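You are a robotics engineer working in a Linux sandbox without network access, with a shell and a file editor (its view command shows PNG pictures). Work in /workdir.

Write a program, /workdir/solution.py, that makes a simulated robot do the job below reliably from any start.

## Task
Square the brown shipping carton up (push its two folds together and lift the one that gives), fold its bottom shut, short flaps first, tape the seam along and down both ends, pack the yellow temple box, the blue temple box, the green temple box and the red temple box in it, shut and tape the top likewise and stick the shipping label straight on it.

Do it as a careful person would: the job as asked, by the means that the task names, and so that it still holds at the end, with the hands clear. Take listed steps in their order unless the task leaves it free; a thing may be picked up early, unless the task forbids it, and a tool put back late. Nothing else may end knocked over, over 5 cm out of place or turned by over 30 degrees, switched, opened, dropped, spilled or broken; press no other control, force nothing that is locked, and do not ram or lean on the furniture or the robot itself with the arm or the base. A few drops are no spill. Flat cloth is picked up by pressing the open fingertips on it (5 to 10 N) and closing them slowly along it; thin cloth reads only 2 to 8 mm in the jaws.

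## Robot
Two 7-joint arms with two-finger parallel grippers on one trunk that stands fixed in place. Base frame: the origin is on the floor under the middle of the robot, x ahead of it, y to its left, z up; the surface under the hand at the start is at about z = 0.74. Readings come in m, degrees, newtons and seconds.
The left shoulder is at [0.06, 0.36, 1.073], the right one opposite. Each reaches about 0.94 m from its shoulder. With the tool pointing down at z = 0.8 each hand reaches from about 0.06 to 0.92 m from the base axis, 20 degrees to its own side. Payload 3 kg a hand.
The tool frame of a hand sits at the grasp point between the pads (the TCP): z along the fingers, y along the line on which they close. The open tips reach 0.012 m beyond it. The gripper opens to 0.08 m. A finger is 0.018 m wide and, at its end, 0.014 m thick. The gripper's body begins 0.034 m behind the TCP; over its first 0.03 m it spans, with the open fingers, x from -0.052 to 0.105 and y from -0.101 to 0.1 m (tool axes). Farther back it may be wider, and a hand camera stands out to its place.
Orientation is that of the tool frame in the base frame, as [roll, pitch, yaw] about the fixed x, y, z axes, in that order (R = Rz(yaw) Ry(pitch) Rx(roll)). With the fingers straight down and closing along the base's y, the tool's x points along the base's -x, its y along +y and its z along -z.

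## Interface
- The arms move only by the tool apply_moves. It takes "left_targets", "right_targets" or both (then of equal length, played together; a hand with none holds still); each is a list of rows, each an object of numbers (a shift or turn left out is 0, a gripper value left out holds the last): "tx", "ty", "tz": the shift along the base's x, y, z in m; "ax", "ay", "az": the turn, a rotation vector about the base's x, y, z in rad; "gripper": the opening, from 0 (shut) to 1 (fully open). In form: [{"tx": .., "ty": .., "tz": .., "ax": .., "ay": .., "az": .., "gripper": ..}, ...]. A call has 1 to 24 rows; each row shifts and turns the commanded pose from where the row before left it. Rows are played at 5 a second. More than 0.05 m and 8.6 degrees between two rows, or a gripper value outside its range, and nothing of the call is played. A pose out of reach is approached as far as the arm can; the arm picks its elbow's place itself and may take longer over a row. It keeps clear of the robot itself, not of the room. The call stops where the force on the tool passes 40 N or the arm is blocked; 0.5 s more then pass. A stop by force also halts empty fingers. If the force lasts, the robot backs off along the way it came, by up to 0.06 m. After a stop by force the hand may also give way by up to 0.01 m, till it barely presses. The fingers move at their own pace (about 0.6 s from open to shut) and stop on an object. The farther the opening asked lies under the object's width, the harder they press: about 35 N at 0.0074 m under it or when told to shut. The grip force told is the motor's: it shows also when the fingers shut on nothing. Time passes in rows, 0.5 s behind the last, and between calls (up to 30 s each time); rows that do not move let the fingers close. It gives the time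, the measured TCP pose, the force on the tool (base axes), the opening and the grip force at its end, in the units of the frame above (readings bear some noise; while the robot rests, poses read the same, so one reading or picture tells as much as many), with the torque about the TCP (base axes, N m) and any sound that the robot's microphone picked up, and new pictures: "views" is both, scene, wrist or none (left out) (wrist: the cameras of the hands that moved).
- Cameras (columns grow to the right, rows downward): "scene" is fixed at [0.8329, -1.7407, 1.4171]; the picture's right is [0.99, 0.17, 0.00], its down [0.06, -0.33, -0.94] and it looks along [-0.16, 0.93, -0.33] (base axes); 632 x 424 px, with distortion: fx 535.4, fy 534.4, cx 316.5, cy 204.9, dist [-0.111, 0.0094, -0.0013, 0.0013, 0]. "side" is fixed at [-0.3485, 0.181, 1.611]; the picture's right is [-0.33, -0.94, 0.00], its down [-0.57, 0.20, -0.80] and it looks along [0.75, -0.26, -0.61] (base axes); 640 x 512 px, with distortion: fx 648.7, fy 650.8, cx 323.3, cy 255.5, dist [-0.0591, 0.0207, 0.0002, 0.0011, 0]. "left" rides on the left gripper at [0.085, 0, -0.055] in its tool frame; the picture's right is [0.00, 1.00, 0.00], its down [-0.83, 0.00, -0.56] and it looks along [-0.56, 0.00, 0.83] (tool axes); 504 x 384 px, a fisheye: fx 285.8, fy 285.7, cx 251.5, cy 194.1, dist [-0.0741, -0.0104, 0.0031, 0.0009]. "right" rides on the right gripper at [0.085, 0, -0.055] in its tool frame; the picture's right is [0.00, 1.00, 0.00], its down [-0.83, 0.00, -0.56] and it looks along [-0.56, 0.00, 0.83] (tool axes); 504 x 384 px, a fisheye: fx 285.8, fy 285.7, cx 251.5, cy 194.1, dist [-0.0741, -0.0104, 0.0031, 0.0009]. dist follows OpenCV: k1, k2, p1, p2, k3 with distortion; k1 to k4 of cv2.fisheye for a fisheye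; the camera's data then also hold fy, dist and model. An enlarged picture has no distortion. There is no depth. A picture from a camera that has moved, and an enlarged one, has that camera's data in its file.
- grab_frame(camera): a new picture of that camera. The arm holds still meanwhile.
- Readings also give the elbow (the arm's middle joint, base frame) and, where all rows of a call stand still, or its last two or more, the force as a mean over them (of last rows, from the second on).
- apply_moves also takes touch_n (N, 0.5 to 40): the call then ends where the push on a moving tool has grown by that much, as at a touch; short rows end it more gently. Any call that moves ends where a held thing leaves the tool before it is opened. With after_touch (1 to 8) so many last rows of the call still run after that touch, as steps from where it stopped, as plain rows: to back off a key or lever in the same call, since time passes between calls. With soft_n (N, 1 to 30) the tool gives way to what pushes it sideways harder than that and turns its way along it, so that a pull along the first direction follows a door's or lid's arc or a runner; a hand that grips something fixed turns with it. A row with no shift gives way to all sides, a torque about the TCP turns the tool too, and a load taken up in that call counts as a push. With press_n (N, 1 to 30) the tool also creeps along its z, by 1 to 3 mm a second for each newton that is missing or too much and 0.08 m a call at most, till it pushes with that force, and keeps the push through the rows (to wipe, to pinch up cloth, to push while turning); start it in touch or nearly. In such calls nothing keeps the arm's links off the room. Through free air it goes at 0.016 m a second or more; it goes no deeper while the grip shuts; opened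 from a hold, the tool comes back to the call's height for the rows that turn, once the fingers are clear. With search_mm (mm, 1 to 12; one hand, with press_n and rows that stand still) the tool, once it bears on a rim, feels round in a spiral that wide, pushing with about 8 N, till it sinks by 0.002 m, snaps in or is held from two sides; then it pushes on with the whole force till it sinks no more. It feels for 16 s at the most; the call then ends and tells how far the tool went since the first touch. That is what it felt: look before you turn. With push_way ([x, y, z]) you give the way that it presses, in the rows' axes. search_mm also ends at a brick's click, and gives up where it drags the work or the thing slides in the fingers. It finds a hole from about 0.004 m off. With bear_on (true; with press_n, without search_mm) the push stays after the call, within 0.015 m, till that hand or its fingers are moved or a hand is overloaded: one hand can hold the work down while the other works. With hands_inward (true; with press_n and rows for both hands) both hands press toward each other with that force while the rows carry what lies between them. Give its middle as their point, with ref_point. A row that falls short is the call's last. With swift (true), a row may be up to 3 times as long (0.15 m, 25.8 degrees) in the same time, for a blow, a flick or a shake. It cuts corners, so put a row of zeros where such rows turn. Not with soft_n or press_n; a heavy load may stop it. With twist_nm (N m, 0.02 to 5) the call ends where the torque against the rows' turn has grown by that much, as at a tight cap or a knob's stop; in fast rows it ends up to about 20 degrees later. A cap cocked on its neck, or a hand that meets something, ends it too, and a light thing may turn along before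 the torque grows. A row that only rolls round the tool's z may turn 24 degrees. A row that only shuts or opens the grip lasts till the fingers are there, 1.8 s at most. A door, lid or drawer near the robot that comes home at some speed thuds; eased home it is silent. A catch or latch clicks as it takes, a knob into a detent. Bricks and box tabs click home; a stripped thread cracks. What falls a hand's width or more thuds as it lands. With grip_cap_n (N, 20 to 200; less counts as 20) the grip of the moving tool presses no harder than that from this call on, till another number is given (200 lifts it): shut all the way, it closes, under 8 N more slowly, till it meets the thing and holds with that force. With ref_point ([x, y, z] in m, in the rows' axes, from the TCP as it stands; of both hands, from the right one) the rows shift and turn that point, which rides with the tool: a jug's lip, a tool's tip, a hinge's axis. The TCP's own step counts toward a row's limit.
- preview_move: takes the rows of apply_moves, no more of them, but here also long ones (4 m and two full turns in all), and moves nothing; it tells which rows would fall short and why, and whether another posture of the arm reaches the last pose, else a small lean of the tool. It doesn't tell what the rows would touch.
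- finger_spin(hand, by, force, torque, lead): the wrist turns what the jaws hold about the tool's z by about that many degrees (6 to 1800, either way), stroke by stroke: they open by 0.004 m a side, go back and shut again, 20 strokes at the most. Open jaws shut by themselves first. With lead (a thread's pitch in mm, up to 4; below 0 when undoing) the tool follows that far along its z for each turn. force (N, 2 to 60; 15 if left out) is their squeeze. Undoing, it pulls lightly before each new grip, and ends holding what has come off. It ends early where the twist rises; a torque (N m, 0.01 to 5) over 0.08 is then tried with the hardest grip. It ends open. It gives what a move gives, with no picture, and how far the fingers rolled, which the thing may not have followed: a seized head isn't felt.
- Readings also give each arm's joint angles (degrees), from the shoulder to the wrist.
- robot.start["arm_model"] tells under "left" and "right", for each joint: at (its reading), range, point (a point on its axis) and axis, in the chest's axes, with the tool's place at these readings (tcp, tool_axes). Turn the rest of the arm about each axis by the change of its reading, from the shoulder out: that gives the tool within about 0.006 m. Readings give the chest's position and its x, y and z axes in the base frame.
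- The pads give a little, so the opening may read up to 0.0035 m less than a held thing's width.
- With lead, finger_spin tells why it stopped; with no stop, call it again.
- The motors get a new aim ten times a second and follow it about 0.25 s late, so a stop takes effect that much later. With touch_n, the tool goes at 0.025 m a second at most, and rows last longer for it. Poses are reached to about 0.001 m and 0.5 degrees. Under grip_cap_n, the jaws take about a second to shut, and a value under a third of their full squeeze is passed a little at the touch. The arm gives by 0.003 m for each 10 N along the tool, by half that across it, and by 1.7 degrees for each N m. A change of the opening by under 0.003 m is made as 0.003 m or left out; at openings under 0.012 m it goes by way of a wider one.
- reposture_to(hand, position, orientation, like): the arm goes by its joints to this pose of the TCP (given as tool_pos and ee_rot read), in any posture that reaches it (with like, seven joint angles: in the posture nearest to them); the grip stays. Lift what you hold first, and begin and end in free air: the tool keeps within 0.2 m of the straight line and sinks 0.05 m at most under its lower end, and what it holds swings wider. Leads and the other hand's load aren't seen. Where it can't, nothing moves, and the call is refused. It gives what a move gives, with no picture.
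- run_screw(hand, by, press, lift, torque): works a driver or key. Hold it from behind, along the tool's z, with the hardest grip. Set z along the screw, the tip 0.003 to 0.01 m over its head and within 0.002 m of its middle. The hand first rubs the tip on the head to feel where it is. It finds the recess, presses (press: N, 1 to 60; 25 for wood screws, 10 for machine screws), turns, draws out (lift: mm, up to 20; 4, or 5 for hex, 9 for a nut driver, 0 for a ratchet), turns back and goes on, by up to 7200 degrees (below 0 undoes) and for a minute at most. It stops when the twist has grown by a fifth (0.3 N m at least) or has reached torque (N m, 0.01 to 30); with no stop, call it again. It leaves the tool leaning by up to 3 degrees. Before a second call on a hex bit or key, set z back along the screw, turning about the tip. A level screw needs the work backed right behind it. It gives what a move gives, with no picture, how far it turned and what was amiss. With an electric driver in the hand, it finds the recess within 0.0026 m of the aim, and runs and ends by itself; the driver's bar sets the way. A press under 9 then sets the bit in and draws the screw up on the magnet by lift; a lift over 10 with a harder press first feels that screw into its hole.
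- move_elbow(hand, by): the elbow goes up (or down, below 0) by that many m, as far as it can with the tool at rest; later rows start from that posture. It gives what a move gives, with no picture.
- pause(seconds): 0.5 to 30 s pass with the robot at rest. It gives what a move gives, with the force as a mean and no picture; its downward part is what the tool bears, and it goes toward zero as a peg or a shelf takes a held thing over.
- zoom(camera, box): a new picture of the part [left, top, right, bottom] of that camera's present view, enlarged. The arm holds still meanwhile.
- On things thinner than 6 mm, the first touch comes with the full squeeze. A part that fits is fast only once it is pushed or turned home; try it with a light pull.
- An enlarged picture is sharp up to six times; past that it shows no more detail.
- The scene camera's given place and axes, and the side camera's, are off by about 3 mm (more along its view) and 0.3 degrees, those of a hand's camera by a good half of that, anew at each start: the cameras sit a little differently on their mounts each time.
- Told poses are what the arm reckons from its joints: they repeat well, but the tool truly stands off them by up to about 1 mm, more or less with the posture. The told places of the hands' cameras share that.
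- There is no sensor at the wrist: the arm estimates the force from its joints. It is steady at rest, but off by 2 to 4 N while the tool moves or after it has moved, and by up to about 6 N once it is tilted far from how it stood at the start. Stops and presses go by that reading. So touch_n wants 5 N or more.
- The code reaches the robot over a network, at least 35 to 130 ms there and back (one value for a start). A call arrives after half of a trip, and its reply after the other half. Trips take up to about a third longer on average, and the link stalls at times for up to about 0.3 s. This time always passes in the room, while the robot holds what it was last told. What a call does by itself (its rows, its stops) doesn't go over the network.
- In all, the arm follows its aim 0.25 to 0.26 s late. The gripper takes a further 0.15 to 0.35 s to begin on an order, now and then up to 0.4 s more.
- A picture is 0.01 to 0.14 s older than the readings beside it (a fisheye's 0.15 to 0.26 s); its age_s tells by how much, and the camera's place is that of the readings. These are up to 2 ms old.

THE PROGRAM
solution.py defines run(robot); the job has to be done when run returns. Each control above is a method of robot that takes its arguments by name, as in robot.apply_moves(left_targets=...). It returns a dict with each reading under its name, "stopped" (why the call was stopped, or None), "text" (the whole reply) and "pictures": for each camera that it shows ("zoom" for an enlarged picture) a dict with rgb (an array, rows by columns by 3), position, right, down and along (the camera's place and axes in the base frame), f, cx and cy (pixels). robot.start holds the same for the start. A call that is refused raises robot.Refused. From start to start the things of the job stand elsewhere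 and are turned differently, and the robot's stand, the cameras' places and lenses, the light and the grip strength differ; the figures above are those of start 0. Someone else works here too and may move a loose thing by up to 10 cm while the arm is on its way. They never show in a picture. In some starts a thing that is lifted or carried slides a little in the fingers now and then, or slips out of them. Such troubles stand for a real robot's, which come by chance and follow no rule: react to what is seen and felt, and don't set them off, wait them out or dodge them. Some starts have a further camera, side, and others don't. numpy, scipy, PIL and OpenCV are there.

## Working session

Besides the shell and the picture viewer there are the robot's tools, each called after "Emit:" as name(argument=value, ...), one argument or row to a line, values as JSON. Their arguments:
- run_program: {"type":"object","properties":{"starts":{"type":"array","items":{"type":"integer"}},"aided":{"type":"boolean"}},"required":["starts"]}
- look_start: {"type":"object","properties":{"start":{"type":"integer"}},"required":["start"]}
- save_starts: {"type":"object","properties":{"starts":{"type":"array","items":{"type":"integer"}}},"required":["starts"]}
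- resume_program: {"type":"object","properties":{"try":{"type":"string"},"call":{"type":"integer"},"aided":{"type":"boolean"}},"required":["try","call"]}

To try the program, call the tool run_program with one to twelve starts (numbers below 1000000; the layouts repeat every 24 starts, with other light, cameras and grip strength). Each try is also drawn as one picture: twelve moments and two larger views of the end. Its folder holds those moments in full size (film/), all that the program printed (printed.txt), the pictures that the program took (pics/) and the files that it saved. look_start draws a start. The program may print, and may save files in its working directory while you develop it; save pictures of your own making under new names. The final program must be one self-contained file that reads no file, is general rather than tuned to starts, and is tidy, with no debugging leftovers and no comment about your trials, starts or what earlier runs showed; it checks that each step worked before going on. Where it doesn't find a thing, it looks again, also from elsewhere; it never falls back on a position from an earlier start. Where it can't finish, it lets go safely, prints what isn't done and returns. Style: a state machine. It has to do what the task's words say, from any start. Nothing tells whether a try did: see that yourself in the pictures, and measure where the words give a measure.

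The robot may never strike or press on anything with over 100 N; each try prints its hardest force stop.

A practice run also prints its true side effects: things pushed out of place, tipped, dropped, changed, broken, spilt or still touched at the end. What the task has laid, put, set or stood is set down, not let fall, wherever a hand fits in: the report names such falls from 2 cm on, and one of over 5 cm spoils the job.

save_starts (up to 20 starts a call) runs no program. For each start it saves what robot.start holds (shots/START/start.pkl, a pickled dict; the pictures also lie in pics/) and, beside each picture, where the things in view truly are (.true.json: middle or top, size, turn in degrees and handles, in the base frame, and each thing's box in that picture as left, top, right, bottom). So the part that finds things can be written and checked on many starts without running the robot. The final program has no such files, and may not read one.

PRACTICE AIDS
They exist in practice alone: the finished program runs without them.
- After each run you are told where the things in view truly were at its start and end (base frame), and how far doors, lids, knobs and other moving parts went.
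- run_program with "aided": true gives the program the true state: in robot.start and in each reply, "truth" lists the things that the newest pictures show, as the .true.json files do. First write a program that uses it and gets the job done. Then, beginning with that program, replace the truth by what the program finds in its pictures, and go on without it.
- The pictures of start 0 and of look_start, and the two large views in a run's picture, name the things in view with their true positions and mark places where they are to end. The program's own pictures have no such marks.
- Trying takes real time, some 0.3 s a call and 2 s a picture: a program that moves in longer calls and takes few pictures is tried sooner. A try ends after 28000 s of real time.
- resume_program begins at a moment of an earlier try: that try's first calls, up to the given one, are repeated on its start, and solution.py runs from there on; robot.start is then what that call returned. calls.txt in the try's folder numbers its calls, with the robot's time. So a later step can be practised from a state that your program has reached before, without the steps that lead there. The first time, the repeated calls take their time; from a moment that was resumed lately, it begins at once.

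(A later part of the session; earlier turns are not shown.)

```bash
cd /workdir; cat src/40_arms.py; cat src/90_run.py; sed -n 45,75p runs/110_start224/log.txt | cut -c1-330; cat runs/110_start224/out.txt | cut -c1-220 | head -50
```

```text
# ---------------------------------------------------------------- the arms

class Arms:
    """The robot's controls, by poses instead of rows."""

    def __init__(self, robot):
        self.robot, self.now, self.sounds = robot, dict(robot.start), ""
        self.target = {hand: self.pose(hand) for hand in SHOULDER}
        self.white = {hand: white_of(robot.start["pictures"][hand]) for hand in SHOULDER}

    def call(self, control, **arguments):
        try:
            reply = getattr(self.robot, control)(**arguments)
        except self.robot.Refused as refusal:
            raise Trouble(f"the robot refused {control}: {refusal}") from None
        self.now.update(reply)
        self.sounds += f" {reply.get('heard') or ''}"
        return reply

    def pose(self, hand):
        R = Rotation.from_euler("xyz", self.now[hand + "_ee_rot"], degrees=True).as_matrix()
        return Pose(self.now[hand + "_tool_pos"], R)

    def force(self, hand):
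        return np.array(self.now[hand + "_ft_force"])

    def opening(self, hand):
        return self.now[hand + "_width"]

    def joints(self, hand):
        return self.now[hand + "_joint angles"]

    def holds_board(self, hand):
        return 0.0015 < self.opening(hand) < 0.009

    def listen(self):
        """What the microphone picked up since it was last asked."""
        sounds, self.sounds = self.sounds, ""
        return sounds

    def move(self, step=0.04, turn=7.0, rest=0, jaws=None, left=None, right=None, leeway=0.003, **options):
        """Lead the hands through their poses, both in step, by at most `step` and `turn` a row.
        `jaws` gives openings to take on the way, `leeway` how far a row may be out of reach.
        True if a touch that was asked for ended it."""
        paths = {hand: path if isinstance(path, list) else [path]
                 for hand, path in (("left", left), ("right", right)) if path is not None}
        rows, at = {hand: [] for hand in paths}, dict(self.target)
        for i in range(max(map(len, paths.values()))):
            goals = {hand: path[min(i, len(path) - 1)] for hand, path in paths.items()}
            legs = {hand: np.r_[goal.p - at[hand].p, turn_between(at[hand], goal)] for hand, goal in goals.items()}
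            count = int(max(max(np.linalg.norm(leg[:3]) / step, np.degrees(np.linalg.norm(leg[3:])) / turn)
                            for leg in legs.values()) * 0.9999) + 1
            for hand, leg in legs.items():
                row = dict(zip(("tx", "ty", "tz", "ax", "ay", "az"), map(float, leg / count)))
                rows[hand] += [dict(row) for _ in range(count)]
            at.update(goals)
        for hand in paths:
            rows[hand] += [{"tx": 0.0} for _ in range(rest)]
            if jaws and hand in jaws:
                rows[hand][0]["gripper"] = float(np.clip(jaws[hand] / STROKE, 0, 1))
        total, misses = len(next(iter(rows.values()))), []
        for first in range(0, total, 24):
            reply = self.call("apply_moves", **{f"{h}_targets": rows[h][first:first + 24] for h in rows}, **options)
            misses += [max(float(metres), float(degrees) * 0.001) for metres, degrees in
                       re.findall(r"short by ([\d.]+) m and ([\d.]+) degrees", reply["text"])]
            if reply["stopped"] or max(misses, default=0) > leeway:
                self.settle(*paths)
                if "touch_n" in options and "changed" in (reply["stopped"] or ""):
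                    return True
                raise Trouble(reply["stopped"] or "a pose is out of reach")
        self.target = at
        if misses:
            self.settle(*paths)
        return False

    def settle(self, *hands):
        """Go on from where the hands truly are."""
        self.target.update({hand: self.pose(hand) for hand in hands})

    def fly(self, **arguments):
        """A move that ends in free air."""
        self.move(leeway=0.03, **arguments)
        self.settle(*[hand for hand in SHOULDER if arguments.get(hand) is not None
                      and np.linalg.norm(self.pose(hand).p - self.target[hand].p) > 0.003])

    def grip(self, **openings):
        """Set the jaws, and wait till they are there."""
        self.call("apply_moves", **{f"{hand}_targets": [{"gripper": float(np.clip(opening / STROKE, 0, 1))}]
                                    for hand, opening in openings.items()})

    def reposture(self, hand, pose, like, halvings=2):
        """Go by the joints to a pose; where the robot finds no way, by way of a pose halfway."""
        angles = Rotation.from_matrix(pose.R).as_euler("xyz", degrees=True)
        try:
            reply = self.call("reposture_to", hand=hand, position=pose.p.tolist(), orientation=angles.tolist(),
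                              like=[float(angle) for angle in like])
        except Trouble:
            if not halvings:
                raise
            halfway = between(self.pose(hand), pose, 0.5).moved(Z * 0.03)
            self.reposture(hand, halfway, np.add(self.joints(hand), like) / 2, halvings - 1)
            return self.reposture(hand, pose, like, halvings - 1)
        self.settle(hand)
        if reply["stopped"]:
            raise Trouble(reply["stopped"])
        self.target[hand] = pose

    def shot(self, hand, last_row=FINGER_ROW):
        picture = self.call("grab_frame", camera=hand)["pictures"][hand]
        other = self.pose(OTHER[hand])
        hiding = [Block(b.pose, b.low - 0.008, b.high + 0.008).corners()
                  for b in hand_blocks(other, self.opening(OTHER[hand]))]
        joints = (other(0, 0, -0.2), np.array(self.now[OTHER[hand] + "_elbow"]))
        hiding.append(np.vstack([joint + (CORNERS - 0.5) * 0.17 for joint in joints]))
        return Shot(picture, self.white[hand], hiding, last_row)



    # ---- mishaps

    def withdraw(self):
        """Set down the carton if it hangs by a flap, let go of it and bring both hands to rest."""
        arms = self.arms
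        arms.settle(*SHOULDER)
        holding = [hand for hand in SHOULDER if arms.holds_board(hand)]
        if holding:
            arms.move(**{hand: arms.target[hand].moved(-Z * 0.05) for hand in holding}, step=0.005, touch_n=6)
            arms.grip(**dict.fromkeys(holding, 0.034))
        rise = {hand: max(TABLE_Z + 0.34 - pose.p[2], 0.01) for hand, pose in arms.target.items()}
        arms.fly(**{hand: [within_reach(hand, pose.moved(Z * 0.01 - pose.R[:, 2] * 0.015), 0),
                           within_reach(hand, pose.moved(Z * rise[hand] - pose.R[:, 2] * 0.03))]
                    for hand, pose in arms.target.items()}, step=0.02)
        self.park("left", "right")

    def recover_erecting(self):
        """See whether the carton lies flat, lies open or stands, and go on from there."""
        self.withdraw()
        last = self.carton or Carton(self.flat.at(SHORT / 2 * cos(self.shear), 0, 0), False, max(self.shear, 30))
        shots = self.take_viewpoints(last.pose(0, 0, 0.08))
        sights = carton_sights(shots, last.pose(0, 0, 0.08), 0.34)
        lying, lying_score = fit(sights, lambda q: corners_of(lying_carton(on_table(*q[:3]), abs(q[3]))),
                                 (*last.pose(-0.07, 0, 0)[:2], last.pose.yaw, min(self.shear, 30)),
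                                 (0.05, 0.05, 12, 15), rounds=34)
        standing, score = fit(sights, lambda q: corners_of(Carton(on_table(*q[:3]), False, q[3]).boards()),
                              (*last.pose.p[:2], last.pose.yaw, last.shear), (0.05, 0.05, 12, 20), rounds=34)
        require(max(lying_score, score) > 0.3, "the carton can't be made out")
        if score > lying_score:
            self.carton = Carton(on_table(*standing[:3]), False, standing[3])
            self.see_carton(shear=4, flaps=(8, 8, 8, 8))
            return "square"
        self.carton, self.flat, self.shear = None, on_table(*lying[:3]), abs(lying[3])
        self.see_lying(shots)
        return "stand_up" if self.shear > 17 else "open_tube"

    def recover_folding(self):
        """Measure the carton and its flaps anew."""
        self.withdraw()
        shots = self.take_viewpoints(self.carton.pose(0, 0, self.carton.crease))
        for spread in (0.03, 0.012):
            self.see_carton(shots, spread, flaps=(10, 15, 10, 15), doubt=True)
        return "fold_short_flaps"

    def recover_carrying(self):
        """Set the carton down if it is still between the hands. Its tape tells whether it is turned over yet."""
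        arms, old = self.arms, self.carton
        arms.settle(*SHOULDER)
        left, right = arms.target["left"], arms.target["right"]
        if self.clamped:
            self.unclamp(max(min(left.p[2], right.p[2]) - TABLE_Z - AXIS, 0))
        self.withdraw()
        for pose in (old.pose, on_table(*(left.p + right.p)[:2] / 2, bearing(right.p - left.p))):
            self.carton, shots = Carton(pose, old.upright, 90, old.flaps), self.take_viewpoints(pose(0, 0, old.waist))
            with contextlib.suppress(Trouble):
                carton = self.see_carton(shots, spread=0.03, flaps=UNBENT)
                break
        else:
            raise Trouble("the carton has fallen over")
        self.park("left", "right")
        if self.taped and not carton.upright:
            if bare_length(shots, carton) < 0.16:
                return "turn_over"
            self.carton = Carton(carton.pose, True, carton.shear)
        return "check_packing" if self.carton.upright and self.boxes else "fold_short_flaps"

    def recover_labelling(self):
        """Go on from where the label is: on its feeder, in the jaws or on the carton."""
        self.withdraw()
        if self.label_on_feeder():
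            return "take_label"
        self.label_held = not self.label_held      # it is not where it was thought to be
        return "lay_label" if self.label_held else "press_label"

    def give_up(self):
        """Set down what the right hand holds and bring both hands clear."""
        with contextlib.suppress(Trouble):
            state = "recover_taping" if self.holds_gun() else "recover_packing"
            while self.holds_gun() or self.held:
                state = getattr(self, state)()
        with contextlib.suppress(Trouble):
            self.withdraw()


# ---------------------------------------------------------------- the state machine

RECOVERY = {state: recovery for recovery, states in {
    "recover_erecting": ("open_tube", "stand_up", "square"),
    "recover_folding": ("fold_short_flaps", "fold_long_flaps"),
    "recover_taping": ("find_gun_home", "shift_gun", "take_gun", "bring_gun", "tape_right_end", "tape_seam",
                       "tape_left_end", "return_gun", "lay_gun_down", "check_tape", "look_again_for_gun"),
    "recover_carrying": ("turn_over", "bring_back"),
    "recover_packing": ("check_packing", "pick_box", "draw_box", "shift_box", "place_box"),
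    "recover_labelling": ("tidy_gun", "take_label", "lay_label", "press_label"),
}.items() for state in (recovery, *states)}
MOST_MISHAPS, MOST_VISITS = 8, 24      # for each kind of recovery, and for each state


def run(robot):
    job, state, visits = Job(robot), "survey", collections.Counter()
    while state:
        visits[state] += 1
        if visits[state] > (MOST_MISHAPS if RECOVERY.get(state) == state else MOST_VISITS):
            state = "give_up"
        try:
            state = getattr(job, state)()
        except Trouble as trouble:
            print(f"{state}: {trouble}")
            state = RECOVERY.get(state, "give_up")
    print("Not done: " + "; ".join(job.to_do) if job.to_do else "The carton is packed, taped and labelled.")
45 apply_moves t=99.0 l[544 -173 1064] F[0 1 -2] w34.0 q[39 31 18 78 -30 71 -89] E[223 195 1303] r[649 -393 1063] F[0 1 -1] w34.0 q[-84 41 92 115 -43 62 -4] E[165 -554 1314]    | Lw88  cart[-117 -9] -15.4
46 apply_moves t=101.3 l[460 -88 1124] F[1 0 -1] w34.0 q[32 8 17 101 -2 72 -55] E[150 275 1375] r[649 -393 1184] F[-0 1 -1] w34.0 q[-85 38 101 103 -36 76 -7] E[156 -534 1333]    | Lw88  cart[-117 -9] -15.4
47 apply_moves t=104.2 l[455 -115 1218] F[0 1 0] w34.0 q[32 -4 18 110 -1 49 5] E[92 310 1394] r[542 -324 1240] F[0 0 1] w34.0 q[-98 40 124 111 -32 89 -4] E[105 -537 1343]    | Lw88  cart[-3 -3] 0.2
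48 grab_frame t=None     | Lw88  cart[-3 -3] 0.2
49 grab_frame t=None     | Lw88  cart[-3 -3] 0.2
50 reposture_to t=110.1 l[300 260 1140] F[-1 2 -2] w34.0 q[23 -57 -0 154 0 82 -22] E[-143 445 1315]    | Lw88  cart[-11 -4] -2.2
51 reposture_to t=114.4 r[500 -500 1120] F[0 1 0] w34.0 q[-18 -17 0 130 0 67 -38] E[48 -356 1399]    | Lw88  cart[-11 -4] -2.2
52 apply_moves t=116.7 l[300 260 1140] F[0 1 -1] w34.0 q[23 -57 -0 154 0 82 -22] E[-143 445 1315] r[700 -373 1053] F[0 -1 -0] w0.0 q[-7 24 9 87 -10 80 -28] E[262 -371 1329]    | Lw88  cart[-11 -4] -2.2
53 apply_moves t=118.7 r[701 -373 1022] F[-1 -0 7] w0.0 q[-7 25 9 90 -10 76 -27] E[267 -372 1325]    | Lw88  cart[-11 -4] -2.2
54 apply_moves t=121.1 r[671 -325 999] F[-0 1 8] w0.0 q[-4 21 10 99 -10 71 -23] E[250 -360 1339]    | Lw86 Rb44  cart[-9 -12] -0.2
55 apply_moves t=123.5 r[664 -312 978] F[2 0 4] w0.0 q[-4 21 11 103 -9 67 -21] E[249 -357 1339]  stopped in row 9 (right hand): the force on the tool changed by as much as was asked; the commanded pose now lies on the row's line, as far along as the tool got  | Lw87 Rb62  cart[-5 -9] -1.2
56 apply_moves t=125.8 l[300 260 1180] F[1 1 -2] w34.0 q[23 -56 -0 148 0 88 -22] E[-139 443 1319] r[667 -310 1108] F[0 0 -1] w0.0 q[-3 17 11 89 -8 86 -23] E[230 -353 1352]    | Lw86 Rb30  cart[-25 -10] 0.8
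57 reposture_to t=126.8 l[300 260 1140] F[1 2 -0] w34.0 q[23 -57 -0 154 0 82 -22] E[-142 445 1315]    | Lw86 Rb30  cart[-25 -10] 0.8
58 reposture_to t=128.9 r[500 -500 1120] F[2 1 1] w0.0 q[-16 -17 -2 130 -0 67 -37] E[48 -359 1399]    | Lw86 Rb30  cart[-25 -10] 0.8
59 apply_moves t=131.9 l[459 -116 1238] F[2 -0 -2] w34.0 q[27 -4 23 106 -0 52 5] E[93 307 1394] r[546 -326 1260] F[-0 1 0] w0.0 q[-6 -16 7 109 5 83 -34] E[55 -349 1399]    | Lw86 Rb30  cart[-25 -10] 0.8
60 grab_frame t=None     | Lw86 Rb30  cart[-25 -10] 0.8
61 grab_frame t=None     | Lw86 Rb30  cart[-25 -10] 0.8
62 reposture_to t=141.7 l[300 260 1140] F[-1 -1 0] w34.0 q[23 -57 -0 154 0 82 -22] E[-144 446 1314]    | Lw86 Rb30  cart[-14 -4] -2.7
63 reposture_to t=143.1 r[500 -500 1120] F[0 -0 0] w0.0 q[-18 -17 0 130 0 67 -38] E[48 -356 1399]    | Lw86 Rb30  cart[-14 -4] -2.7
64 apply_moves t=146.1 l[300 260 1140] F[1 1 -2] w34.0 q[23 -57 -0 154 0 82 -22] E[-143 445 1314] r[670 -326 1054] F[-0 -0 1] w0.0 q[-5 18 12 95 -10 77 -26] E[236 -359 1348]    | Lw86 Rb30  cart[-14 -4] -2.7
65 apply_moves t=148.5 r[669 -326 1011] F[-1 0 5] w0.0 q[-5 20 11 99 -10 72 -26] E[245 -360 1342]    | Lw84 Rb32  cart[-13 -7] -1.7
66 apply_moves t=149.8 r[659 -312 998] F[1 -0 3] w0.0 q[-4 19 12 102 -10 70 -24] E[241 -357 1345]    | Kb-2 Lw85 Rb46  cart[-13 -9] -1.7
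67 apply_moves t=153.2 r[646 -293 939] F[-0 -1 4] w0.0 q[-3 22 12 108 -11 61 -21] E[251 -353 1337]    | Kb-5 Lw89 Rb90  cart[-4 -6] -2.7
68 apply_moves t=156.7 r[659 -310 894] F[-2 -0 6] w0.0 q[-4 27 11 107 -13 57 -21] E[277 -358 1317]    | Kb-3 Kt3 Lw93 Rb132  cart[13 -1] -1.7
69 apply_moves t=159.1 r[659 -310 962] F[-0 -0 0] w0.0 q[-4 22 11 104 -11 65 -23] E[253 -357 1337]    | Lw90 Rb75  cart[28 -3] 0.3
70 apply_moves t=160.4 r[645 -291 1076] F[0 -0 1] w0.0 q[-3 14 12 98 -8 79 -24] E[213 -350 1361]    | Lw90 Rb68  cart[28 -3] 0.3
71 apply_moves t=163.5 l[445 -105 1218] F[-0 1 -0] w34.0 q[26 -7 23 112 1 49 5] E[77 315 1396] r[532 -316 1240] F[-0 -0 0] w0.0 q[-5 -18 8 114 5 80 -33] E[39 -346 1399]    | Lw90 Rb68  cart[28 -3] 0.3
72 grab_frame t=None     | Lw90 Rb68  cart[28 -3] 0.3
73 grab_frame t=None     | Lw90 Rb68  cart[28 -3] 0.3
74 apply_moves t=170.4 l[300 260 1140] F[-0 0 -2] w34.0 q[22 -57 0 154 0 82 -23] E[-144 443 1314] r[559 -178 1053] F[-1 1 -1] w0.0 q[2 5 20 113 -5 74 -14] E[164 -328 1381]    | Lw90 Rb68  cart[-9 -4] -2.4
75 apply_moves t=172.4 r[560 -178 1023] F[-1 0 10] w0.0 q[2 7 19 116 -6 69 -14] E[174 -328 1377]    | Kt2 Lw90 Rb68  cart[-10 -4] -2.4
0 survey t=0 real=0
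3 open_tube t=2 real=15
  6 lying d[-1 -8] sh2 s0.95 err[-4 2] -0.1 Lw2 
  19 lying d[3 2] sh23 s0.69 err[-3 1] -0.7 Lw22 
19 stand_up t=39 real=78
  35 see d[7 -6] y-44.6 sh40 fl[-2 -2 -2 0] s0.67 err[-3 -2] -0.4 Lw41 
35 square t=69 real=135
  49 see d[4 1] y-57.8 sh85 fl[-1 2 1 1] s0.68 err[-4 -4] -2.2 Lw88 
49 fold_short_flaps t=104 real=207
55 TROUBLE fold_short_flaps the hand does not pass between the long flaps ['fold_short_flaps:1054', 'require:780']
  55  Lw87 Rb62  l[-623 17 400] F[-1 1 -1] w34 e0 r[55 20 238] F[1 2 4] w0 e0
55 recover_folding t=124 real=234
  61 see d[-17 -6] y-55.1 sh84 fl[-0 31 1 2] s0.56 err[-3 -4] -1.9 Lw86 Rb30 
  61 see d[0 1] y-54.3 sh83 fl[-1 31 1 2] s0.56 err[-4 -5] -2.7 Lw86 Rb30 
61 fold_short_flaps t=132 real=258
  73 see d[33 2] y-51.6 sh87 fl[-2 72 0 0] s0.65 err[-4 -5] -2.4 Lw90 Rb68 
  83 see d[-27 9] y-50.1 sh85 fl[-3 73 1 72] s0.62 err[-3 -3] -0.9 Lb66 Lw88 Rb68 
83 fold_long_flaps t=188 real=336
  97 see d[-3 6] y-48.5 sh86 fl[90 90 90 90] s0.72 err[-2 -7] -1.5 Kb90 Kt3 Fb90 Lb90 Lw88 Rb90 
97 find_gun_home t=221 real=403
  99 gun y55 moved[6 -3 0] slack-97 s0.91 
99 take_gun t=226 real=414
99 shift_gun t=226 real=414
  105 gun y19 moved[-36 -2 0] slack9 s0.79 
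105 take_gun t=240 real=446
  111 inhand d[2 0 0] piv-0.0 s0.54 w21.9 grip43 err h[4 -0 0] c[4 -1 1]
111 bring_gun t=251 real=473
115 tape_right_end t=261 real=499
    117 free lag0.7 F0.7 cant0
  118 inhand d[2 0 0] piv-0.0 s0.59 w21.9 grip44 err h[4 0 0] c[4 -1 0]
    120 bear 172 lag3.8 F6.1 d2.1
    121 bear 162 lag3.6 F5.8 d2.1
    122 bear 154 lag3.7 F5.4 d2.1
    123 bear 140 lag3.6 F5.8 d2.1
  119-124 lay 154..126 depth2.1 w21.9 q[-62 73 65 75 21 57 -38] cart[-9 -7] -1.5 rrr
126 tape_seam t=277 real=542
  126-128 lay 100..100 depth2.5 w21.9 q[-75 56 75 102 21 37 -50] cart[-7 -7] -1.5 r
  128-131 lay 75..75 depth1.5 w21.9 q[-82 51 83 115 19 26 -53] cart[-8 -7] -1.5 r
  135-136 lay 60..60 depth1.5 w21.9 q[-85 75 92 120 -44 25 -13] cart[-8 -7] -1.5 r
  137-138 lay 45..45 depth1.5 w21.9 q[-87 77 94 124 -61 25 -3] cart[-8 -7] -1.5 
  139-141 lay 30..30 depth0.3 w21.9 q[-88 76 96 128 -76 24 7] cart[-8 -7] -1.5 r
  141-142 lay 15..15 depth0.3 w21.9 q[-88 73 96 131 -80 22 11] cart[-8 -7] -1.5 r
  142-144 lay -10..-10 depth0.3 w21.9 q[-90 69 97 134 -86 20 19] cart[-8 -7] -1.5 r
  147-155 lay -114..-114 depth-0.6 w21.9 q[-90 61 109 146 -113 28 50] cart[-7 -8] -1.5 rrrrr
155 tape_left_end t=329 real=674
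    160 free lag-0.8 F5.1 cant0
  161 inhand d[-0 0 0] piv0.0 s0.35 w21.9 grip43 err h[2 0 0] c[2 -1 -0]
    163 bear -128 lag2.9 F11.7 d1.0
    165 bear -145 lag3.3 F9.8 d2.0
    167 bear -162 lag3.1 F9.5 d3.6
```

```bash
cd /workdir; cat src/70_pack.py
```

```text
    # ---- turning over

    def clamping(self, axis, turn, tilt, gap=None):
        """Both hands at the carton's end walls, on an axis through them. The left one's open
        fingers turn the carton, which spins on a corner of the right one's fingertips."""
        edge, out = HEEL if tilt > 0 else TOE, END + (self.gap if gap is None else gap)
        return (axis.at(0, 0, 0, rot(X, turn)).at(-out, 0, edge[0], rot(Z, self.skew) @ aim(180, tilt - 90), edge),
                axis.at(out, 0, 0, rot(X, 35) @ aim(180, 48) @ rot(X, 6), TOE + Y * FINGER))

    def clamp(self, axis, turn, tilt):
        """Bring both hands into their postures over the carton's ends, and close in on the end
        walls till they hold firmly and both left fingers bear alike."""
        arms, along, upright = self.arms, axis.R[:, 0], self.carton.upright
        self.gap, self.skew = -0.001, (self.carton.shear - 90) * cos(turn)
        left, right = self.clamping(axis.moved(Z * (0.17 if upright else 0.12)), turn, tilt, 0.045 if upright else 0.03)
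        if not upright:
            arms.fly(left=Pose(left.p + Z * 0.08 - along * 0.05, aim(axis.yaw + 60, 10)))
        arms.fly(left=arms.target["left"], jaws={"left": STROKE, "right": 0},
                 right=Pose(right.p + Z * 0.08 + along * 0.05, aim(axis.yaw + 150, 10)))
        arms.reposture("right", right, (-45, 40, 35, 98, 35, 72, -162))
        arms.reposture("left", left, (45, 35, -10, 100, 70, 35, -100) if upright else (45, 18, 0, 118, 88, 8, 85))

        def load():
            return vec((arms.force("right") - arms.force("left")) @ along / 2, arms.now["left_moment"][2] * cos(turn))

        left, right = self.clamping(axis, turn, tilt, 0.012)
        arms.move(left=left, right=right, step=0.025, rest=1)
        free = load()
        for _ in range(14):
            left, right = self.clamping(axis, turn, tilt)
            arms.move(left=left, right=right, step=0.004)
            squeeze, twist = load() - free
            if squeeze > 14 and abs(twist) < 0.25:
                self.clamped = True
                return
            self.gap -= 0.001 * (squeeze <= 14)
            self.skew += 2 * twist * (squeeze > 4 and abs(twist) > 0.2)
        raise Trouble("the carton is not between the hands")

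    def carry(self, *stations):
        """Lead the clamped carton through stations: its axis, its turn and the left hand's tilt."""
        path = []
        for (a, *before), (b, *after) in zip(stations, stations[1:]):
            angles = np.subtract(after, before)
            turn = np.degrees(np.linalg.norm(turn_between(a, b))) + np.hypot(*angles)
            count = int(max(np.linalg.norm(b.p - a.p) / 0.014, turn / 5)) + 1
            path += [self.clamping(between(a, b, i / count), *(before + angles * i / count))
                     for i in range(1, count + 1)]
        left, right = map(list, zip(*path))
        self.arms.move(left=left, right=right)

    def unclamp(self, drop):
        """Lower the carton till it stands, and draw the hands back from it."""
        arms, self.clamped = self.arms, False
        arms.move(**{hand: pose.moved(-Z * drop) for hand, pose in arms.target.items()}, step=0.004, touch_n=10)
        left, right = arms.target["left"], arms.target["right"]
        along = unit((right.p - left.p) * (1, 1, 0))
        for out, up, step in ((0.025, 0.005, 0.005), (0.05, 0.17, 0.04)):
            arms.fly(left=left.moved(Z * up - along * out), right=right.moved(Z * up + along * out), step=step)

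    def packing_pose(self):
        """A place for the carton with room for both hands beside it, and for one at each box."""
        start, others = self.table.local(self.work_poses()[0].p)[0], self.obstacles()
        middles, skins = [block.pose.p for block in self.boxes.values()], (hand_skin(STROKE), hand_skin(0))

        def room(pose):
            hands = self.clamping(pose.at(0, 0, AXIS), 180, -44, 0.015)
            return min(0.01, clearance(middles, Carton(pose, True).boards()) - 0.112, slack("left", hands[0]) - 0.015,
                       *[clearance(hand(skin), others) for hand, skin in zip(hands, skins)])

        return max((self.table.at(start + shift, 0.13, 0, rot(Z, yaw))
                    for shift in np.arange(0.06, 0.17, 0.015) for yaw in (-40, -45, -34, -50)), key=room)

    def turn_over(self):
        """Lift the carton between both hands, roll it over and set it on its taped bottom."""
        self.review_boxes()
        carton, goal = self.see_carton(flaps=SHUT), self.packing_pose()
        first, last = carton.pose.at(0, 0, carton.top - AXIS), goal.at(0, 0, AXIS)
        aloft = self.work_poses()[0].at(0.02, -0.005, 0.22, rot(Z, -25) @ rot(Y, 10))
        self.clamp(first, 0, 45)
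        rolling = [(aloft, turn, np.interp(turn, (0, 60, 120, 180), (45, 14, 6, -22))) for turn in range(0, 181, 20)]
        self.carry((first, 0, 45), (first.moved(Z * 0.05), 0, 45), *rolling,
                   (last.moved(Z * 0.06), 180, -44), (last.moved(Z * 0.01), 180, -44))
        self.unclamp(0.011)
        self.carton = Carton(goal, True, 180 - carton.shear, (1.3,) * 4)
        self.see_carton(flaps=UNBENT)
        self.park("left", "right")
        return "check_packing"

    # ---- packing

    def swing_to(self, goal, **options):
        """Lead the right hand, fingers down, to a goal; it turns the way that its wrist allows."""
        start = self.arms.target["right"]
        middle = (start.p + goal.p) / 2
        yaw = bearing(middle - SHOULDER["right"]) + 45 + (wrist_spin(start) + wrist_spin(goal)) / 2
        detour = np.degrees(np.linalg.norm(turn_between(start, goal))) > 90
        self.arms.fly(right=[Pose(middle, aim(yaw))] * int(detour) + [goal], turn=8, rest=1, **options)

    def next_colour(self):
        return next(colour for colour in PACKING_ORDER if colour in self.boxes)

    def see_boxes(self, reach):
        """Measure the boxes on the table that the open right hand sees. It gives their colours."""
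        shot = self.arms.shot("right", BODY_ROW)
        shot.hiding += corners_of(hand_blocks(self.arms.pose("right"), STROKE - 0.006)[4:])
        shot.hiding.append(self.label((CORNERS - 0.5) * (LABEL + 0.008)))
        found = {colour: find_box(shot, colour, block.pose, reach) for colour, block in self.boxes.items()}
        farthest = {self.next_colour(): reach * 1.5}
        found = {colour: block for colour, block in found.items()
                 if block and np.linalg.norm(block.pose.p - self.boxes[colour].pose.p) < farthest.get(colour, 0.13)}
        self.boxes.update(found)
        return list(found)

    def look_for_box(self, colour):
        """Look where the box was, and then over the table."""
        middle = self.carton.pose.p
        places = [(self.boxes[colour].pose.p, 0.33)] + [(middle + self.table.R @ vec(x, y, 0), 0.42) for x, y in
                                                        ((-0.25, 0.05), (-0.1, 0.17), (0.15, 0), (-0.1, -0.05))]
        for place, distance in places:
            view = looking_at(place, distance, aim(bearing(place - SHOULDER["right"]), -5))
            self.swing_to(within_reach("right", view), jaws={"right": STROKE})
            self.boxes[colour] = box_block(on_table(*place[:2], 0))
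            if colour in self.see_boxes(0.26):
                return
        raise Trouble(f"the {colour} box can't be seen")

    def room_for(self, colour, grip):
        """How freely the hand stands at a grip on a box."""
        others = self.obstacles(but=colour) + self.carton.boards()
        skin = hand_skin(2 * self.boxes[colour].high[1] + 0.012)
        if slack("right", grip.moved(Z * 0.1)) < 0.01 or abs(wrist_spin(grip)) > 150:
            return -1.0
        return min(clearance(grip.moved(Z * z)(skin), others) for z in (0, 0.04))

    def best_grip(self, colour):
        """The grip for packing a box; failing that, the freest one. Also whether it is the former."""
        block = self.boxes[colour]

        def worth(grip):
            return min(self.room_for(colour, grip), 0.012) - 1e-5 * abs(wrist_spin(grip))

        grip = max((box_grip(block, end) for end in (0, 180)), key=worth)
        if worth(grip) > 0.002:
            return grip, True
        return max((box_grip(block, end, offset, pitch) for offset in (0, -0.015, 0.015, -0.03, 0.03, -0.04, 0.04)
                    for pitch in (0, -20, 20) for end in (0, 180)), key=worth), False

    def pick_box(self):
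        """Find the next box, look again from right above it, grip it and lift it."""
        arms, colour = self.arms, self.next_colour()
        self.look_for_box(colour)
        for tries_left in (2, 1, 0):
            planned, above = self.boxes[colour].pose, self.best_grip(colour)[0].moved(Z * 0.1)
            if clearance(above(hand_skin(STROKE)), self.carton.boards()) < 0.006 or slack("right", above) < 0:
                return "draw_box"
            self.swing_to(above)
            hidden = colour not in self.see_boxes(0.18)
            if hidden:
                self.look_for_box(colour)
            grip, final = self.best_grip(colour)
            still = np.linalg.norm(self.boxes[colour].pose.p - planned.p) < 0.012
            aligned = not hidden and (grip.R * arms.target["right"].R).sum() > 2.7
            require(still or tries_left, f"the {colour} box keeps moving")
            if still and (aligned or hidden):
                break
        if not aligned:
            self.swing_to(grip.moved(Z * 0.1))
        block = self.boxes[colour]
        arms.move(right=grip.moved(Z * 0.03), jaws={"right": 2 * block.high[1] + 0.012}, step=0.025, rest=1)
        require(not arms.move(right=grip, step=0.005, touch_n=9), f"a finger meets something at the {colour} box")
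        arms.grip(right=0)
        out = out_from_under(self.label, block)
        arms.move(right=[grip.moved(Z * 0.012 + out), grip.moved(Z * 0.05 + out)], step=0.015)
        require(abs(arms.opening("right") - 2 * block.high[1]) < 0.006, f"the {colour} box is not in the jaws")
        self.held = Block(grip.inverse() @ block.pose, block.low, block.high)
        return "place_box" if final else "shift_box"

    def draw_box(self):
        """Draw a box that lies too far off or too near the carton into the open, with the fingertips on its top."""
        arms, colour = self.arms, self.next_colour()
        block, others = self.boxes[colour], self.obstacles(but=colour) + self.carton.boards()

        def room(hand):
            return min(clearance(hand(hand_skin(0)), others), slack("right", hand.moved(Z * 0.1)),
                       0.001 * (130 - abs(wrist_spin(hand))), 0.015)

        def gain(shift):
            there = Block(block.pose.moved(shift), block.low, block.high)
            free = min(room(touch.moved(shift)), self.table.local(there.corners())[:, 1].min(),
                       *[clearance(block.skin() + shift * share, others) + 0.01 for share in (0.4, 0.7, 1)],
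                       max(self.room_for(colour, box_grip(there, end)) for end in (0, 180)))
            return free - 0.03 * np.linalg.norm(shift)

        touch = max((Pose().at(*block.pose(0, 0, block.high[2]), aim(yaw, pitch), HEEL)
                     for pitch in (10, 22, 35) for yaw in range(0, 360, 20)), key=room)
        shift = max((rot(Z, course) @ X * length for length in (0.03, 0.06, 0.1, 0.14)
                     for course in range(0, 360, 30)), key=gain)
        touch = touch.moved(-0.011 * unit(shift))      # drawn by its rear, the box does not tip
        self.swing_to(touch.moved(Z * 0.12), jaws={"right": 0})
        arms.move(right=touch.moved(Z * 0.012), step=0.025)
        require(arms.move(right=touch.moved(-Z * 0.012), step=0.002, touch_n=7), f"the {colour} box is not felt")
        arms.move(right=[arms.target["right"].moved(shift * share - Z * 0.0015) for share in (0, 1)],
                  step=0.005, touch_n=20)
        arms.fly(right=within_reach("right", arms.target["right"].moved(Z * 0.22)))
        self.park("right")
        block.pose = block.pose.moved(shift)
        return "check_packing"

    def shift_box(self):
        """Set the held box down at a free place nearby, to grip it anew."""
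        arms, colour = self.arms, self.next_colour()
        old, others = self.boxes[colour].pose, self.obstacles(but=colour) + self.carton.boards()
        places = [self.table.at(x, y, 0, rot(Z, 90 + wrap(old.yaw - self.table.yaw - 90 + 90, 360) // 180 * 180))
                  for x in self.table.local(self.carton.pose.p)[0] - np.arange(0.24, 0.4, 0.03)
                  for y in np.arange(0.09, 0.25, 0.03)]

        def worth(place):
            block = Block(place, self.held.low, self.held.high)
            room = min(0.015, clearance(block.skin(), others), self.room_for(colour, place @ self.held.pose.inverse()),
                       max(self.room_for(colour, box_grip(block, end)) for end in (0, 180)))
            return room - 0.02 * np.linalg.norm(place.p - old.p)

        place = max(places, key=worth)
        down = place @ self.held.pose.inverse()
        rise = max(0.12 + down.p[2] - arms.target["right"].p[2], 0)
        arms.move(right=arms.target["right"].moved(Z * rise), step=0.03)
        self.swing_to(down.moved(Z * (arms.target["right"].p[2] - down.p[2])), step=0.03)
        arms.move(right=down.moved(Z * 0.015), step=0.025)
        arms.move(right=down, step=0.005, touch_n=7)
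        arms.grip(right=2 * self.held.high[1] + 0.012)
        arms.fly(right=down.moved(Z * 0.12))
        self.boxes[colour], self.held = Block(place, self.held.low, self.held.high), None
        return "check_packing"

    def over_carton(self):
        """The right hand's pose for looking straight down into the open carton."""
        rim = self.carton.pose(0, 0, self.carton.crease + FLAP)
        views = [looking_at(rim, 0.24, aim(self.carton.pose.yaw + 90, pitch)) for pitch in (-20, -16, -12, -8)]
        return next((view for view in views if slack("right", view) > 0.025), views[-1])

    def look_inside(self):
        self.swing_to(self.over_carton())
        shot = self.arms.shot("right")
        return packed_spans(shot, self.see_carton([shot], flaps=UNBENT))

    def see_held_box(self, shot, colour):
        """Measure how the box sits in the jaws: it may slide and tilt between the pads."""
        hand, held = self.arms.pose("right"), self.held

        def seat(q):
            return Block(hand.at(*q[:3], rot(Y, q[3])) @ held.pose, held.low, held.high)

        view = View(shot, hand(0.03, 0, 0), 0.065, rim=0.001)
        evidence = view.filled(view.evidence(colour), [seat((x, y, 0, 0)).corners()
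                                                       for x in (-0.006, 0.006) for y in (-0.002, 0.002)])
        found, score = fit([(view, evidence)], lambda q: [seat(q).corners()],
                           np.zeros(4), (0.006, 0.001, 0.003, 4), rounds=16)
        require(score > 0.35, f"the {colour} box sits badly in the jaws")
        self.held = Block(hand.inverse() @ seat(found * (1, 0, 1, 1)).pose, held.low, held.high)
        return seat(found)

    def inside(self, x, z, y=0.021):
        """The right hand's fingertips in the carton. Off its middle, the hand leans to fit in."""
        lean = np.sign(x) * np.interp(abs(x), (0, 0.02, 0.025), (0, 6, 10))
        return self.carton.pose.at(x, y, z, rot(Y, -lean) @ aim(90, PACKING_PITCH), TIP)

    def enter(self):
        """Go in between the flaps: the hand's back goes first and makes room for its camera."""
        way = [self.inside(0, self.carton.crease + FLAP + z, y) for y, z in
               ((0.016, 0.04), (0.016, -0.055), (0.026, -0.062), (0.026, -0.078), (0.021, -0.09))]
        self.arms.move(right=way[0], step=0.03)
        require(not self.arms.move(right=way[1:], step=0.005, touch_n=9), "the hand does not pass between the flaps")

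    def leave(self):
        """Draw the hand out of the carton, up its middle."""
        height = np.clip(self.arms.pose("right")(TIP)[2] - TABLE_Z + 0.005, 0.08, 0.225)
        self.arms.move(right=[self.inside(0, height), self.inside(0, 0.225)], step=0.025)

    def place_box(self):
        """Lower the box into the carton and lean it on the rim of a short bottom flap."""
        arms, colour, x, view = self.arms, self.next_colour(), self.slot, self.over_carton()
        arms.move(right=between(arms.target["right"], Pose(view.p, arms.target["right"].R), 0.15).moved(Z * 0.17),
                  step=0.03)
        self.swing_to(view, step=0.03)
        shot = arms.shot("right", BODY_ROW)
        block = self.see_held_box(shot, colour)
        if not -0.059 < (self.held.corners() @ rot(Y, -PACKING_PITCH).T)[:, 0].min() < -0.040:
            return "shift_box"
        shot.hiding.append(Block(block.pose, block.low - 0.002, block.high + 0.002).corners())
        shot.last_row = FINGER_ROW
        self.see_carton([shot], flaps=UNBENT)
        floor = 2 * BOARD + TABLE_Z - self.inside(0, 0)(self.held.corners())[:, 2].min()
        self.enter()
        arms.move(right=[self.inside(x, 0.07), self.inside(x, floor)], step=0.005, touch_n=8)
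        if arms.pose("right")(TIP)[2] - TABLE_Z > floor + 0.018 and self.roomy:
            self.leave()
            return "shift_box"
        arms.grip(right=2 * self.held.high[1] + 0.008)
        self.held = None
        arms.move(right=self.inside(0.92 * x, max(0.058, arms.pose("right")(TIP)[2] - TABLE_Z + 0.03)), step=0.015)
        if len(self.boxes) > 1:
            self.push_apart(-0.02 * np.sign(x), len(PACKING_ORDER) - len(self.boxes) + 1)
        self.leave()
        return "check_packing"

    def push_apart(self, x, count):
        """Come down between the boxes and push them toward the end walls: with the shut fingers,
        and farther by opening them, as far as so many boxes leave room."""
        arms, end = self.arms, 0.02 * np.sign(self.slot)
        arms.move(right=self.inside(x, 0.058), jaws={"right": 0}, step=0.015, rest=1)
        if arms.move(right=self.inside(x, 0.021), step=0.005, touch_n=8):
            return
        arms.move(right=[self.inside(end, 0.021)] + [self.inside(-0.6 * end, 0.021)] * (count > 2), step=0.008)
        arms.grip(right=0.064 if count > 2 else STROKE)
        arms.move(right=self.inside(-0.6 * end if count > 2 else -end, 0.021), step=0.008)
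        arms.move(right=self.inside(0, 0.025), jaws={"right": 0.02}, step=0.004)

    def check_packing(self):
        """Note which boxes lie in the carton, and see that there is room for the next one."""
        for tries_left in (2, 1, 0):
            spans = self.look_inside()
            self.boxes = {colour: block for colour, block in self.boxes.items() if colour not in spans}
            if not self.boxes:
                self.done("pack the boxes")
                return "bring_back"
            edges = [-LONG / 2, *np.ravel(sorted(spans.values(), key=min)), LONG / 2]
            low, high = max(zip(edges[::2], edges[1::2]), key=lambda gap: min(gap[1], 0.07) - max(gap[0], -0.07))
            middle = (low + high) / 2
            offset = np.clip(max(-low, high) - 0.045, 0.018, 0.025) if len(self.boxes) > 1 else min(abs(middle), 0.025)
            self.slot = offset if middle > 0 else -offset
            self.roomy = min(self.slot - low, high - self.slot) > BOX[1] / 2 + FINGER + 0.004
            if self.roomy or not tries_left:
                return "pick_box"
            self.enter()
            self.push_apart(np.clip(middle, -0.02, 0.02), len(spans))
            self.leave()

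    def recover_packing(self):
        """Draw the hand up; a box that it still holds is set down and taken anew."""
        arms, hand = self.arms, self.arms.pose("right")
        arms.settle("right")
        holds = self.held and abs(arms.opening("right") - 2 * self.held.high[1]) < 0.006
        tip = self.carton.pose.local(hand(TIP))
        if np.all(np.abs(tip) < (LONG / 2, SHORT / 2, 0.2)):
            self.leave()
        else:
            arms.fly(right=within_reach("right", hand.moved(Z * max(0.24 - tip[2], 0))), step=0.025)
        if holds:
            return "shift_box"
        self.held = None
        self.park("right")
        return "check_packing"

    def bring_back(self):
        """Carry the carton between both hands to where they can fold and tape it."""
        carton, goal = self.see_carton(flaps=UNBENT), self.work_pose()
        height, lift, *hold = (AXIS + 0.007, 0, 180, -44) if carton.upright else (carton.top - AXIS, 0.01, 0, 45)
        slant = rot(Y, -4 * carton.upright)      # the right hand passes over the tape gun
        first, last = carton.pose.at(0, 0, height, slant), goal.at(0, 0, height, slant)
        self.clamp(first, *hold)
        self.carry(*[(axis, *hold) for axis in (first, first.moved(Z * lift), last.moved(Z * lift))])
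        self.unclamp(lift + 0.001)
        self.carton = Carton(goal, carton.upright, carton.shear, carton.flaps)
        self.see_carton(flaps=UNBENT)
        return "fold_short_flaps"
```

```bash
cd /workdir; cat src/20_models.py; grep -h "" runs/*/printed.txt | sed 's/[0-9.]\+/N/g' | grep -v "^ " | grep ":" | cut -c1-110 | sort | uniq -c | sort -rn | head -30
```

```text
# ---------------------------------------------------------------- models

TIP = vec(0, 0, 0.012)             # the end of the fingers, in tool axes
HEEL = vec(0.009, 0, 0.012)        # its edge on the camera's side
TOE = vec(-0.009, 0, 0.012)        # its other edge
FINGER = 0.0135                    # a fingertip's thickness
CAMERA = vec(0.085, 0, -0.055)
STROKE = 0.08


def hand_blocks(pose, opening):
    blocks = [Block(pose, (-0.03, -0.101, -0.107), (0.03, 0.101, -0.035)),
              Block(pose, (-0.052, -0.03, -0.081), (-0.03, 0.03, -0.044)),
              Block(pose, (0.03, -0.015, -0.083), (0.112, 0.015, -0.048)),
              Block(pose, (-0.045, -0.045, -0.26), (0.045, 0.045, -0.107))]
    for side in (pose, pose.at(0, 0, 0, rot(Z, 180))):
        blocks += [Block(side, (-0.009, opening / 2, -0.012), (0.009, opening / 2 + FINGER, 0.012)),
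                   Block(side, (-0.009, opening / 2, -0.035), (0.009, opening / 2 + 0.026, -0.012))]
    return blocks


@functools.cache
def hand_skin(opening):
    return np.vstack([block.skin() for block in hand_blocks(Pose(), opening)])


def slack(hand, pose):
    """How much farther the arm could stretch toward this pose of its tool."""
    flange = pose(0, 0, -0.207) - SHOULDER[hand]
    along = flange @ pose.R[:, 2]
    return 0.70 - np.hypot(along, np.sqrt(max(flange @ flange - along ** 2, 0)) - 0.088)


def wrist_spin(pose):
    """How far the right hand, fingers down, is turned from the middle of its wrist's range."""
    return wrap(bearing(-pose.R[:, 0]) - bearing(pose.p - SHOULDER["right"]) - 45)


def within_reach(hand, pose, margin=0.015):
    """The pose, drawn toward the shoulder as far as the arm needs it."""
    return pose.moved(unit((SHOULDER[hand] - pose.p) * (1, 1, 0)) * max(margin - slack(hand, pose), 0))


def looking_at(target, distance, R):
    """The tool pose with the axes R whose camera has the target amid its free view."""
    return Pose(target - R @ (CAMERA + distance * vec(-sin(20), 0, cos(20))), R)


def clearance(points, obstacles):
    return min(block.distance(points) for block in obstacles)


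# The carton's axes: x along the seam to the right, y away from the robot, z up.
LONG, SHORT = 0.240, 0.170         # inside
WALL, FLAP, BOARD = 0.101, 0.086, 0.0035
INSET = 0.004                      # the short flaps' creases lie this far inside the long ones'
AXIS = 0.075                       # the carton is turned over about an axis this far from its bottom


def tube(pose, shear=90, upper=(0, 0, 0, 0), lower=(0, 0, 0, 0)):
    """The carton's boards around a pose in the middle of its walls. The flaps' angles count
    inward from straight and are listed for the near, right, far and left wall."""
    a, b = X * LONG / 2, vec(cos(shear), sin(shear), 0) * SHORT / 2
    ring = [-a - b, a - b, a + b, -a + b]
    boards = []
    for i in range(4):
        start, side = ring[i], ring[(i + 1) % 4] - ring[i]
        wall = pose.at(*start, rot(Z, bearing(side)))
        length, half = np.linalg.norm(side), WALL / 2 - INSET * (i % 2)
        boards.append(Block(wall, (0, -BOARD, -half), (length, 0, half)))
        for sign, fold in ((1, upper[i]), (-1, lower[i])):
            crease = wall.at(0, -BOARD / 2, sign * half, rot(X, 90 - sign * (90 + fold)))
            boards.append(Block(crease, (0.002, -BOARD / 2, 0), (length - 0.002, BOARD / 2, FLAP)))
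    return boards


def lying_carton(pose, shear):
    """The carton on its long wall, whose middle is the pose, with the bottom flaps to the robot."""
    return tube(pose.at(SHORT / 2 * cos(shear), 0, BOARD + SHORT / 2 * sin(shear), rot(X, 90)), shear)


class Carton:
    """The standing carton: on its top flaps with the bottom up, or upright on its shut bottom."""

    def __init__(self, pose, upright, shear=90, flaps=(0, 0, 0, 0)):
        self.pose, self.upright, self.shear, self.flaps = pose, upright, shear, np.array(flaps, float)
        self.waist = WALL / 2 + (BOARD / 2 if upright else FLAP)
        self.crease = self.waist + WALL / 2
        self.top = self.crease + BOARD / 2

    def folded(self, flap, angle):
        return Carton(self.pose, self.upright, self.shear, np.where(np.arange(4) == flap, angle, self.flaps))

    def boards(self):
        return tube(self.pose.at(0, 0, self.waist), self.shear, self.flaps, [90 * self.upright] * 4)


def flap_grips(pose, shear, lift=0.0, offset=0.0):
    """Both hands at the rims of the short flaps of a carton that stands bottom up."""
    across = vec(cos(shear), sin(shear), 0)
    half = vec(LONG / 2 + BOARD / 2 * sin(shear), -BOARD / 2 * cos(shear), 0) - 0.01 * across
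    middle = Z * (WALL + 2 * FLAP - INSET - 0.005 + lift) - offset * across
    return pose.at(*(middle - half), aim(shear - 180, -19)), pose.at(*(middle + half), aim(shear, 10))


BOX = vec(0.116, 0.042, 0.034)
BOX_POSTURES = (BOX, BOX[[0, 2, 1]])
PACKING_PITCH = -7                 # leaning so, the hand fits the carton and its wrist clears the flaps
PACKING_ORDER = ("yellow", "blue", "green", "red")


def box_block(pose, size=BOX):
    return Block(pose, size * (-0.5, -0.5, 0), size * (0.5, 0.5, 1))


def box_grip(block, end=0, offset=0.007, pitch=PACKING_PITCH):
    return block.pose.at(0, 0, 0, rot(Z, end)).at(offset, 0, block.high[2] - 0.006, aim(0, pitch))


# The tape gun's axes: x along the handle toward the head, z up as it lies; from the handle's middle.
GUN_HEIGHT = 0.029
ROLLER, ROLLER_RADIUS = vec(0.235, -0.0325, 0), 0.012
GUN_MIDDLE = vec(0.094, 0.018, 0)
GUN_HUB = vec(0.1315, 0.0268, 0.0229)     # the middle of the roll's face
GUN_PIVOT = vec(0.16, 0.03, 0)     # it turns about this point when its handle is pushed sideways
GUN_HEEL = vec(0.085, 0.027, 0)    # and about this one when its handle is pressed down, too
GUN_GRIP = Pose((0.045, 0, 0.004), aim(180, -29))    # here the handle's end bears on the hand's body
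ROLLER_BITE = 0.0033               # pressed this far, the arm's give bears on the roller with 6 N or more
END = LONG / 2 + BOARD             # the seam's ends


def gun_shapes(pose):
    return [Block(pose, (-0.06, -0.011, -0.016), (0.065, 0.011, 0.016)).corners(),
            cylinder(pose, 0.130, 0.027, 0.0535, 0.024)]


def gun_red_shapes(pose):
    """The rounded handle and the face of the roll's hub."""
    rounding = [(0.0619 + 0.0077 * cos(t), side * (0.0032 + 0.0077 * cos(t)), 0.0051 + 0.0077 * sin(t))
                for t in (0, 30, 60, 90) for side in (-1, 1)]
    return [pose(rounding + [(-0.06, y, z) for _, y, z in rounding]),
            cylinder(pose.at(*GUN_HUB), 0, 0, 0.0364, 0)]


def gun_blocks(pose):
    return [Block(pose, (-0.06, -0.011, -0.03), (0.08, 0.011, 0.016)),
            Block(pose, (0.075, -0.045, -0.03), (0.25, 0.081, 0.028))]


def swung(gun, angle, pivot=GUN_PIVOT):
    return gun.at(*pivot, rot(Z, angle), pivot)


def towing(point, pitch):
    """The open right hand with its far fingertip on a point. The flatter it leans, the farther it reaches."""
    R = aim(bearing(point - SHOULDER["right"]) + 215, -pitch) @ rot(Z, 5)
    return Pose().at(*point, R, TOE + Y * (STROKE + FINGER) / 2)


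def ease_of_taking(gun):
    """By how much the right arm's reach and its wrist's range allow the grip on the lying gun."""
    askew = abs(wrap(gun.yaw - bearing(gun.p - SHOULDER["right"]) - 37))
    return min(0.012, slack("right", gun @ GUN_GRIP), 0.0025 * (12 - askew))


LABEL = vec(0.114, 0.076, 0.0)
FEEDER_TOP = 0.075


def feeder_blocks(label):
    """The feeder and the label on it. The label's x runs along it, away from the free end."""
    return [Block(label, (-0.035, -0.06, -FEEDER_TOP), (0.085, 0.06, 0.002)),
            Block(label, -LABEL / 2 - Z * 0.004, LABEL / 2 + Z * 0.002)]


def out_from_under(label, block):
    """The level shift that takes a block out from under the label's free and sticky end."""
    x, y, _ = label.local(block.skin()).T
    depth = x[(x < 0) & (np.abs(y) < LABEL[1] / 2 + 0.008)] + LABEL[0] / 2 + 0.01
    return -label.R[:, 0] * depth.max(initial=0)


def pinching(label, x, z):
    """The right hand with one fingertip over the other, x from a label's free end and z above it."""
    return label.at(x - LABEL[0] / 2, 0, z, rot(Z, -90) @ aim(0, 0, 45) @ rot(Z, 180), TIP)


def corners_of(blocks):
    return [block.corners() for block in blocks]


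     34 N end None real=N [] {'take_gun': N, 'pick_box': N}
     29 N TROUBLE stand_up stopped in row N (right hand): the held thing left the tool; the commanded pose is now the 
     28 N end None real=N [] {'take_gun': N, 'pick_box': N, 'shift_box': N}
     16 N TROUBLE tape_right_end the tape does not stick ['tape_right_end:N', 'lt:N']
     11 N TROUBLE place_box stopped in row N (right hand): the held thing left the tool; the commanded pose is now the
     10 N TROUBLE press_label the label does not lie on the carton ['press_label:N', 'ssl:N']
     10 N TROUBLE pick_box stopped in row N (right hand): the held thing left the tool; the commanded pose is now the 
      9 place_box: stopped in row N (right hand): the arm was blocked (forearm on something outside); the commanded po
      9 pick_box: the green box can't be seen
      9 N TROUBLE take_gun a pose is out of reach ['take_gun:N', 'swing_gun:N']
      8 take_gun: a pose is out of reach
      8 shift_gun: the tape gun is out of reach
      8 pick_box: the green box has gone
      8 pick_box: the blue box can't be seen
      8 bring_back: the standing carton is not where it was
      7 look_again_for_gun: the tape gun can't be seen
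      7 N TROUBLE square a pose is out of reach ['square:N', 'move:N']
      6 pick_box: stopped in row N (right hand): the held thing left the tool; the commanded pose is now the measured 
      6 Traceback (most recent call last):
      6 N end None real=N ['tape its bottom', 'pack the boxes', 'fold its top', 'tape its top', 'put the tape gun back
      6 N TROUBLE place_box the hand does not pass between the flaps ['place_box:N', 'enter:N']
      6 N TROUBLE pick_box the yellow box is not in the jaws ['pick_box:N', 'require:N']
      5 N end place_box real=N ['pack the boxes', 'fold its top', 'tape its top', 'put the tape gun back', 'stick the 
      5 N end None real=N ['tape its top', 'put the tape gun back', 'stick the label on straight'] {'take_gun': N, 'pi
      5 N TROUBLE take_gun the robot refused reposture_to: it found no way there; nothing moved ['take_gun:N', 'repost
      5 N TROUBLE stopped in row N (right hand): the held thing left the tool; the commanded pose is now the measured 
      5 N TROUBLE recover_erecting the carton can't be made out ['recover_erecting:N', 'require:N']
      5 N TROUBLE open_tube stopped in row N (left hand): the force on the tool passed its limit at N N (the readings 
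      4 place_box: stopped in row N (right hand): the held thing left the tool; the commanded pose is now the measured
      4 Not done: pack the boxes; fold its top; tape its top; put the tape gun back; stick the label on straight
```

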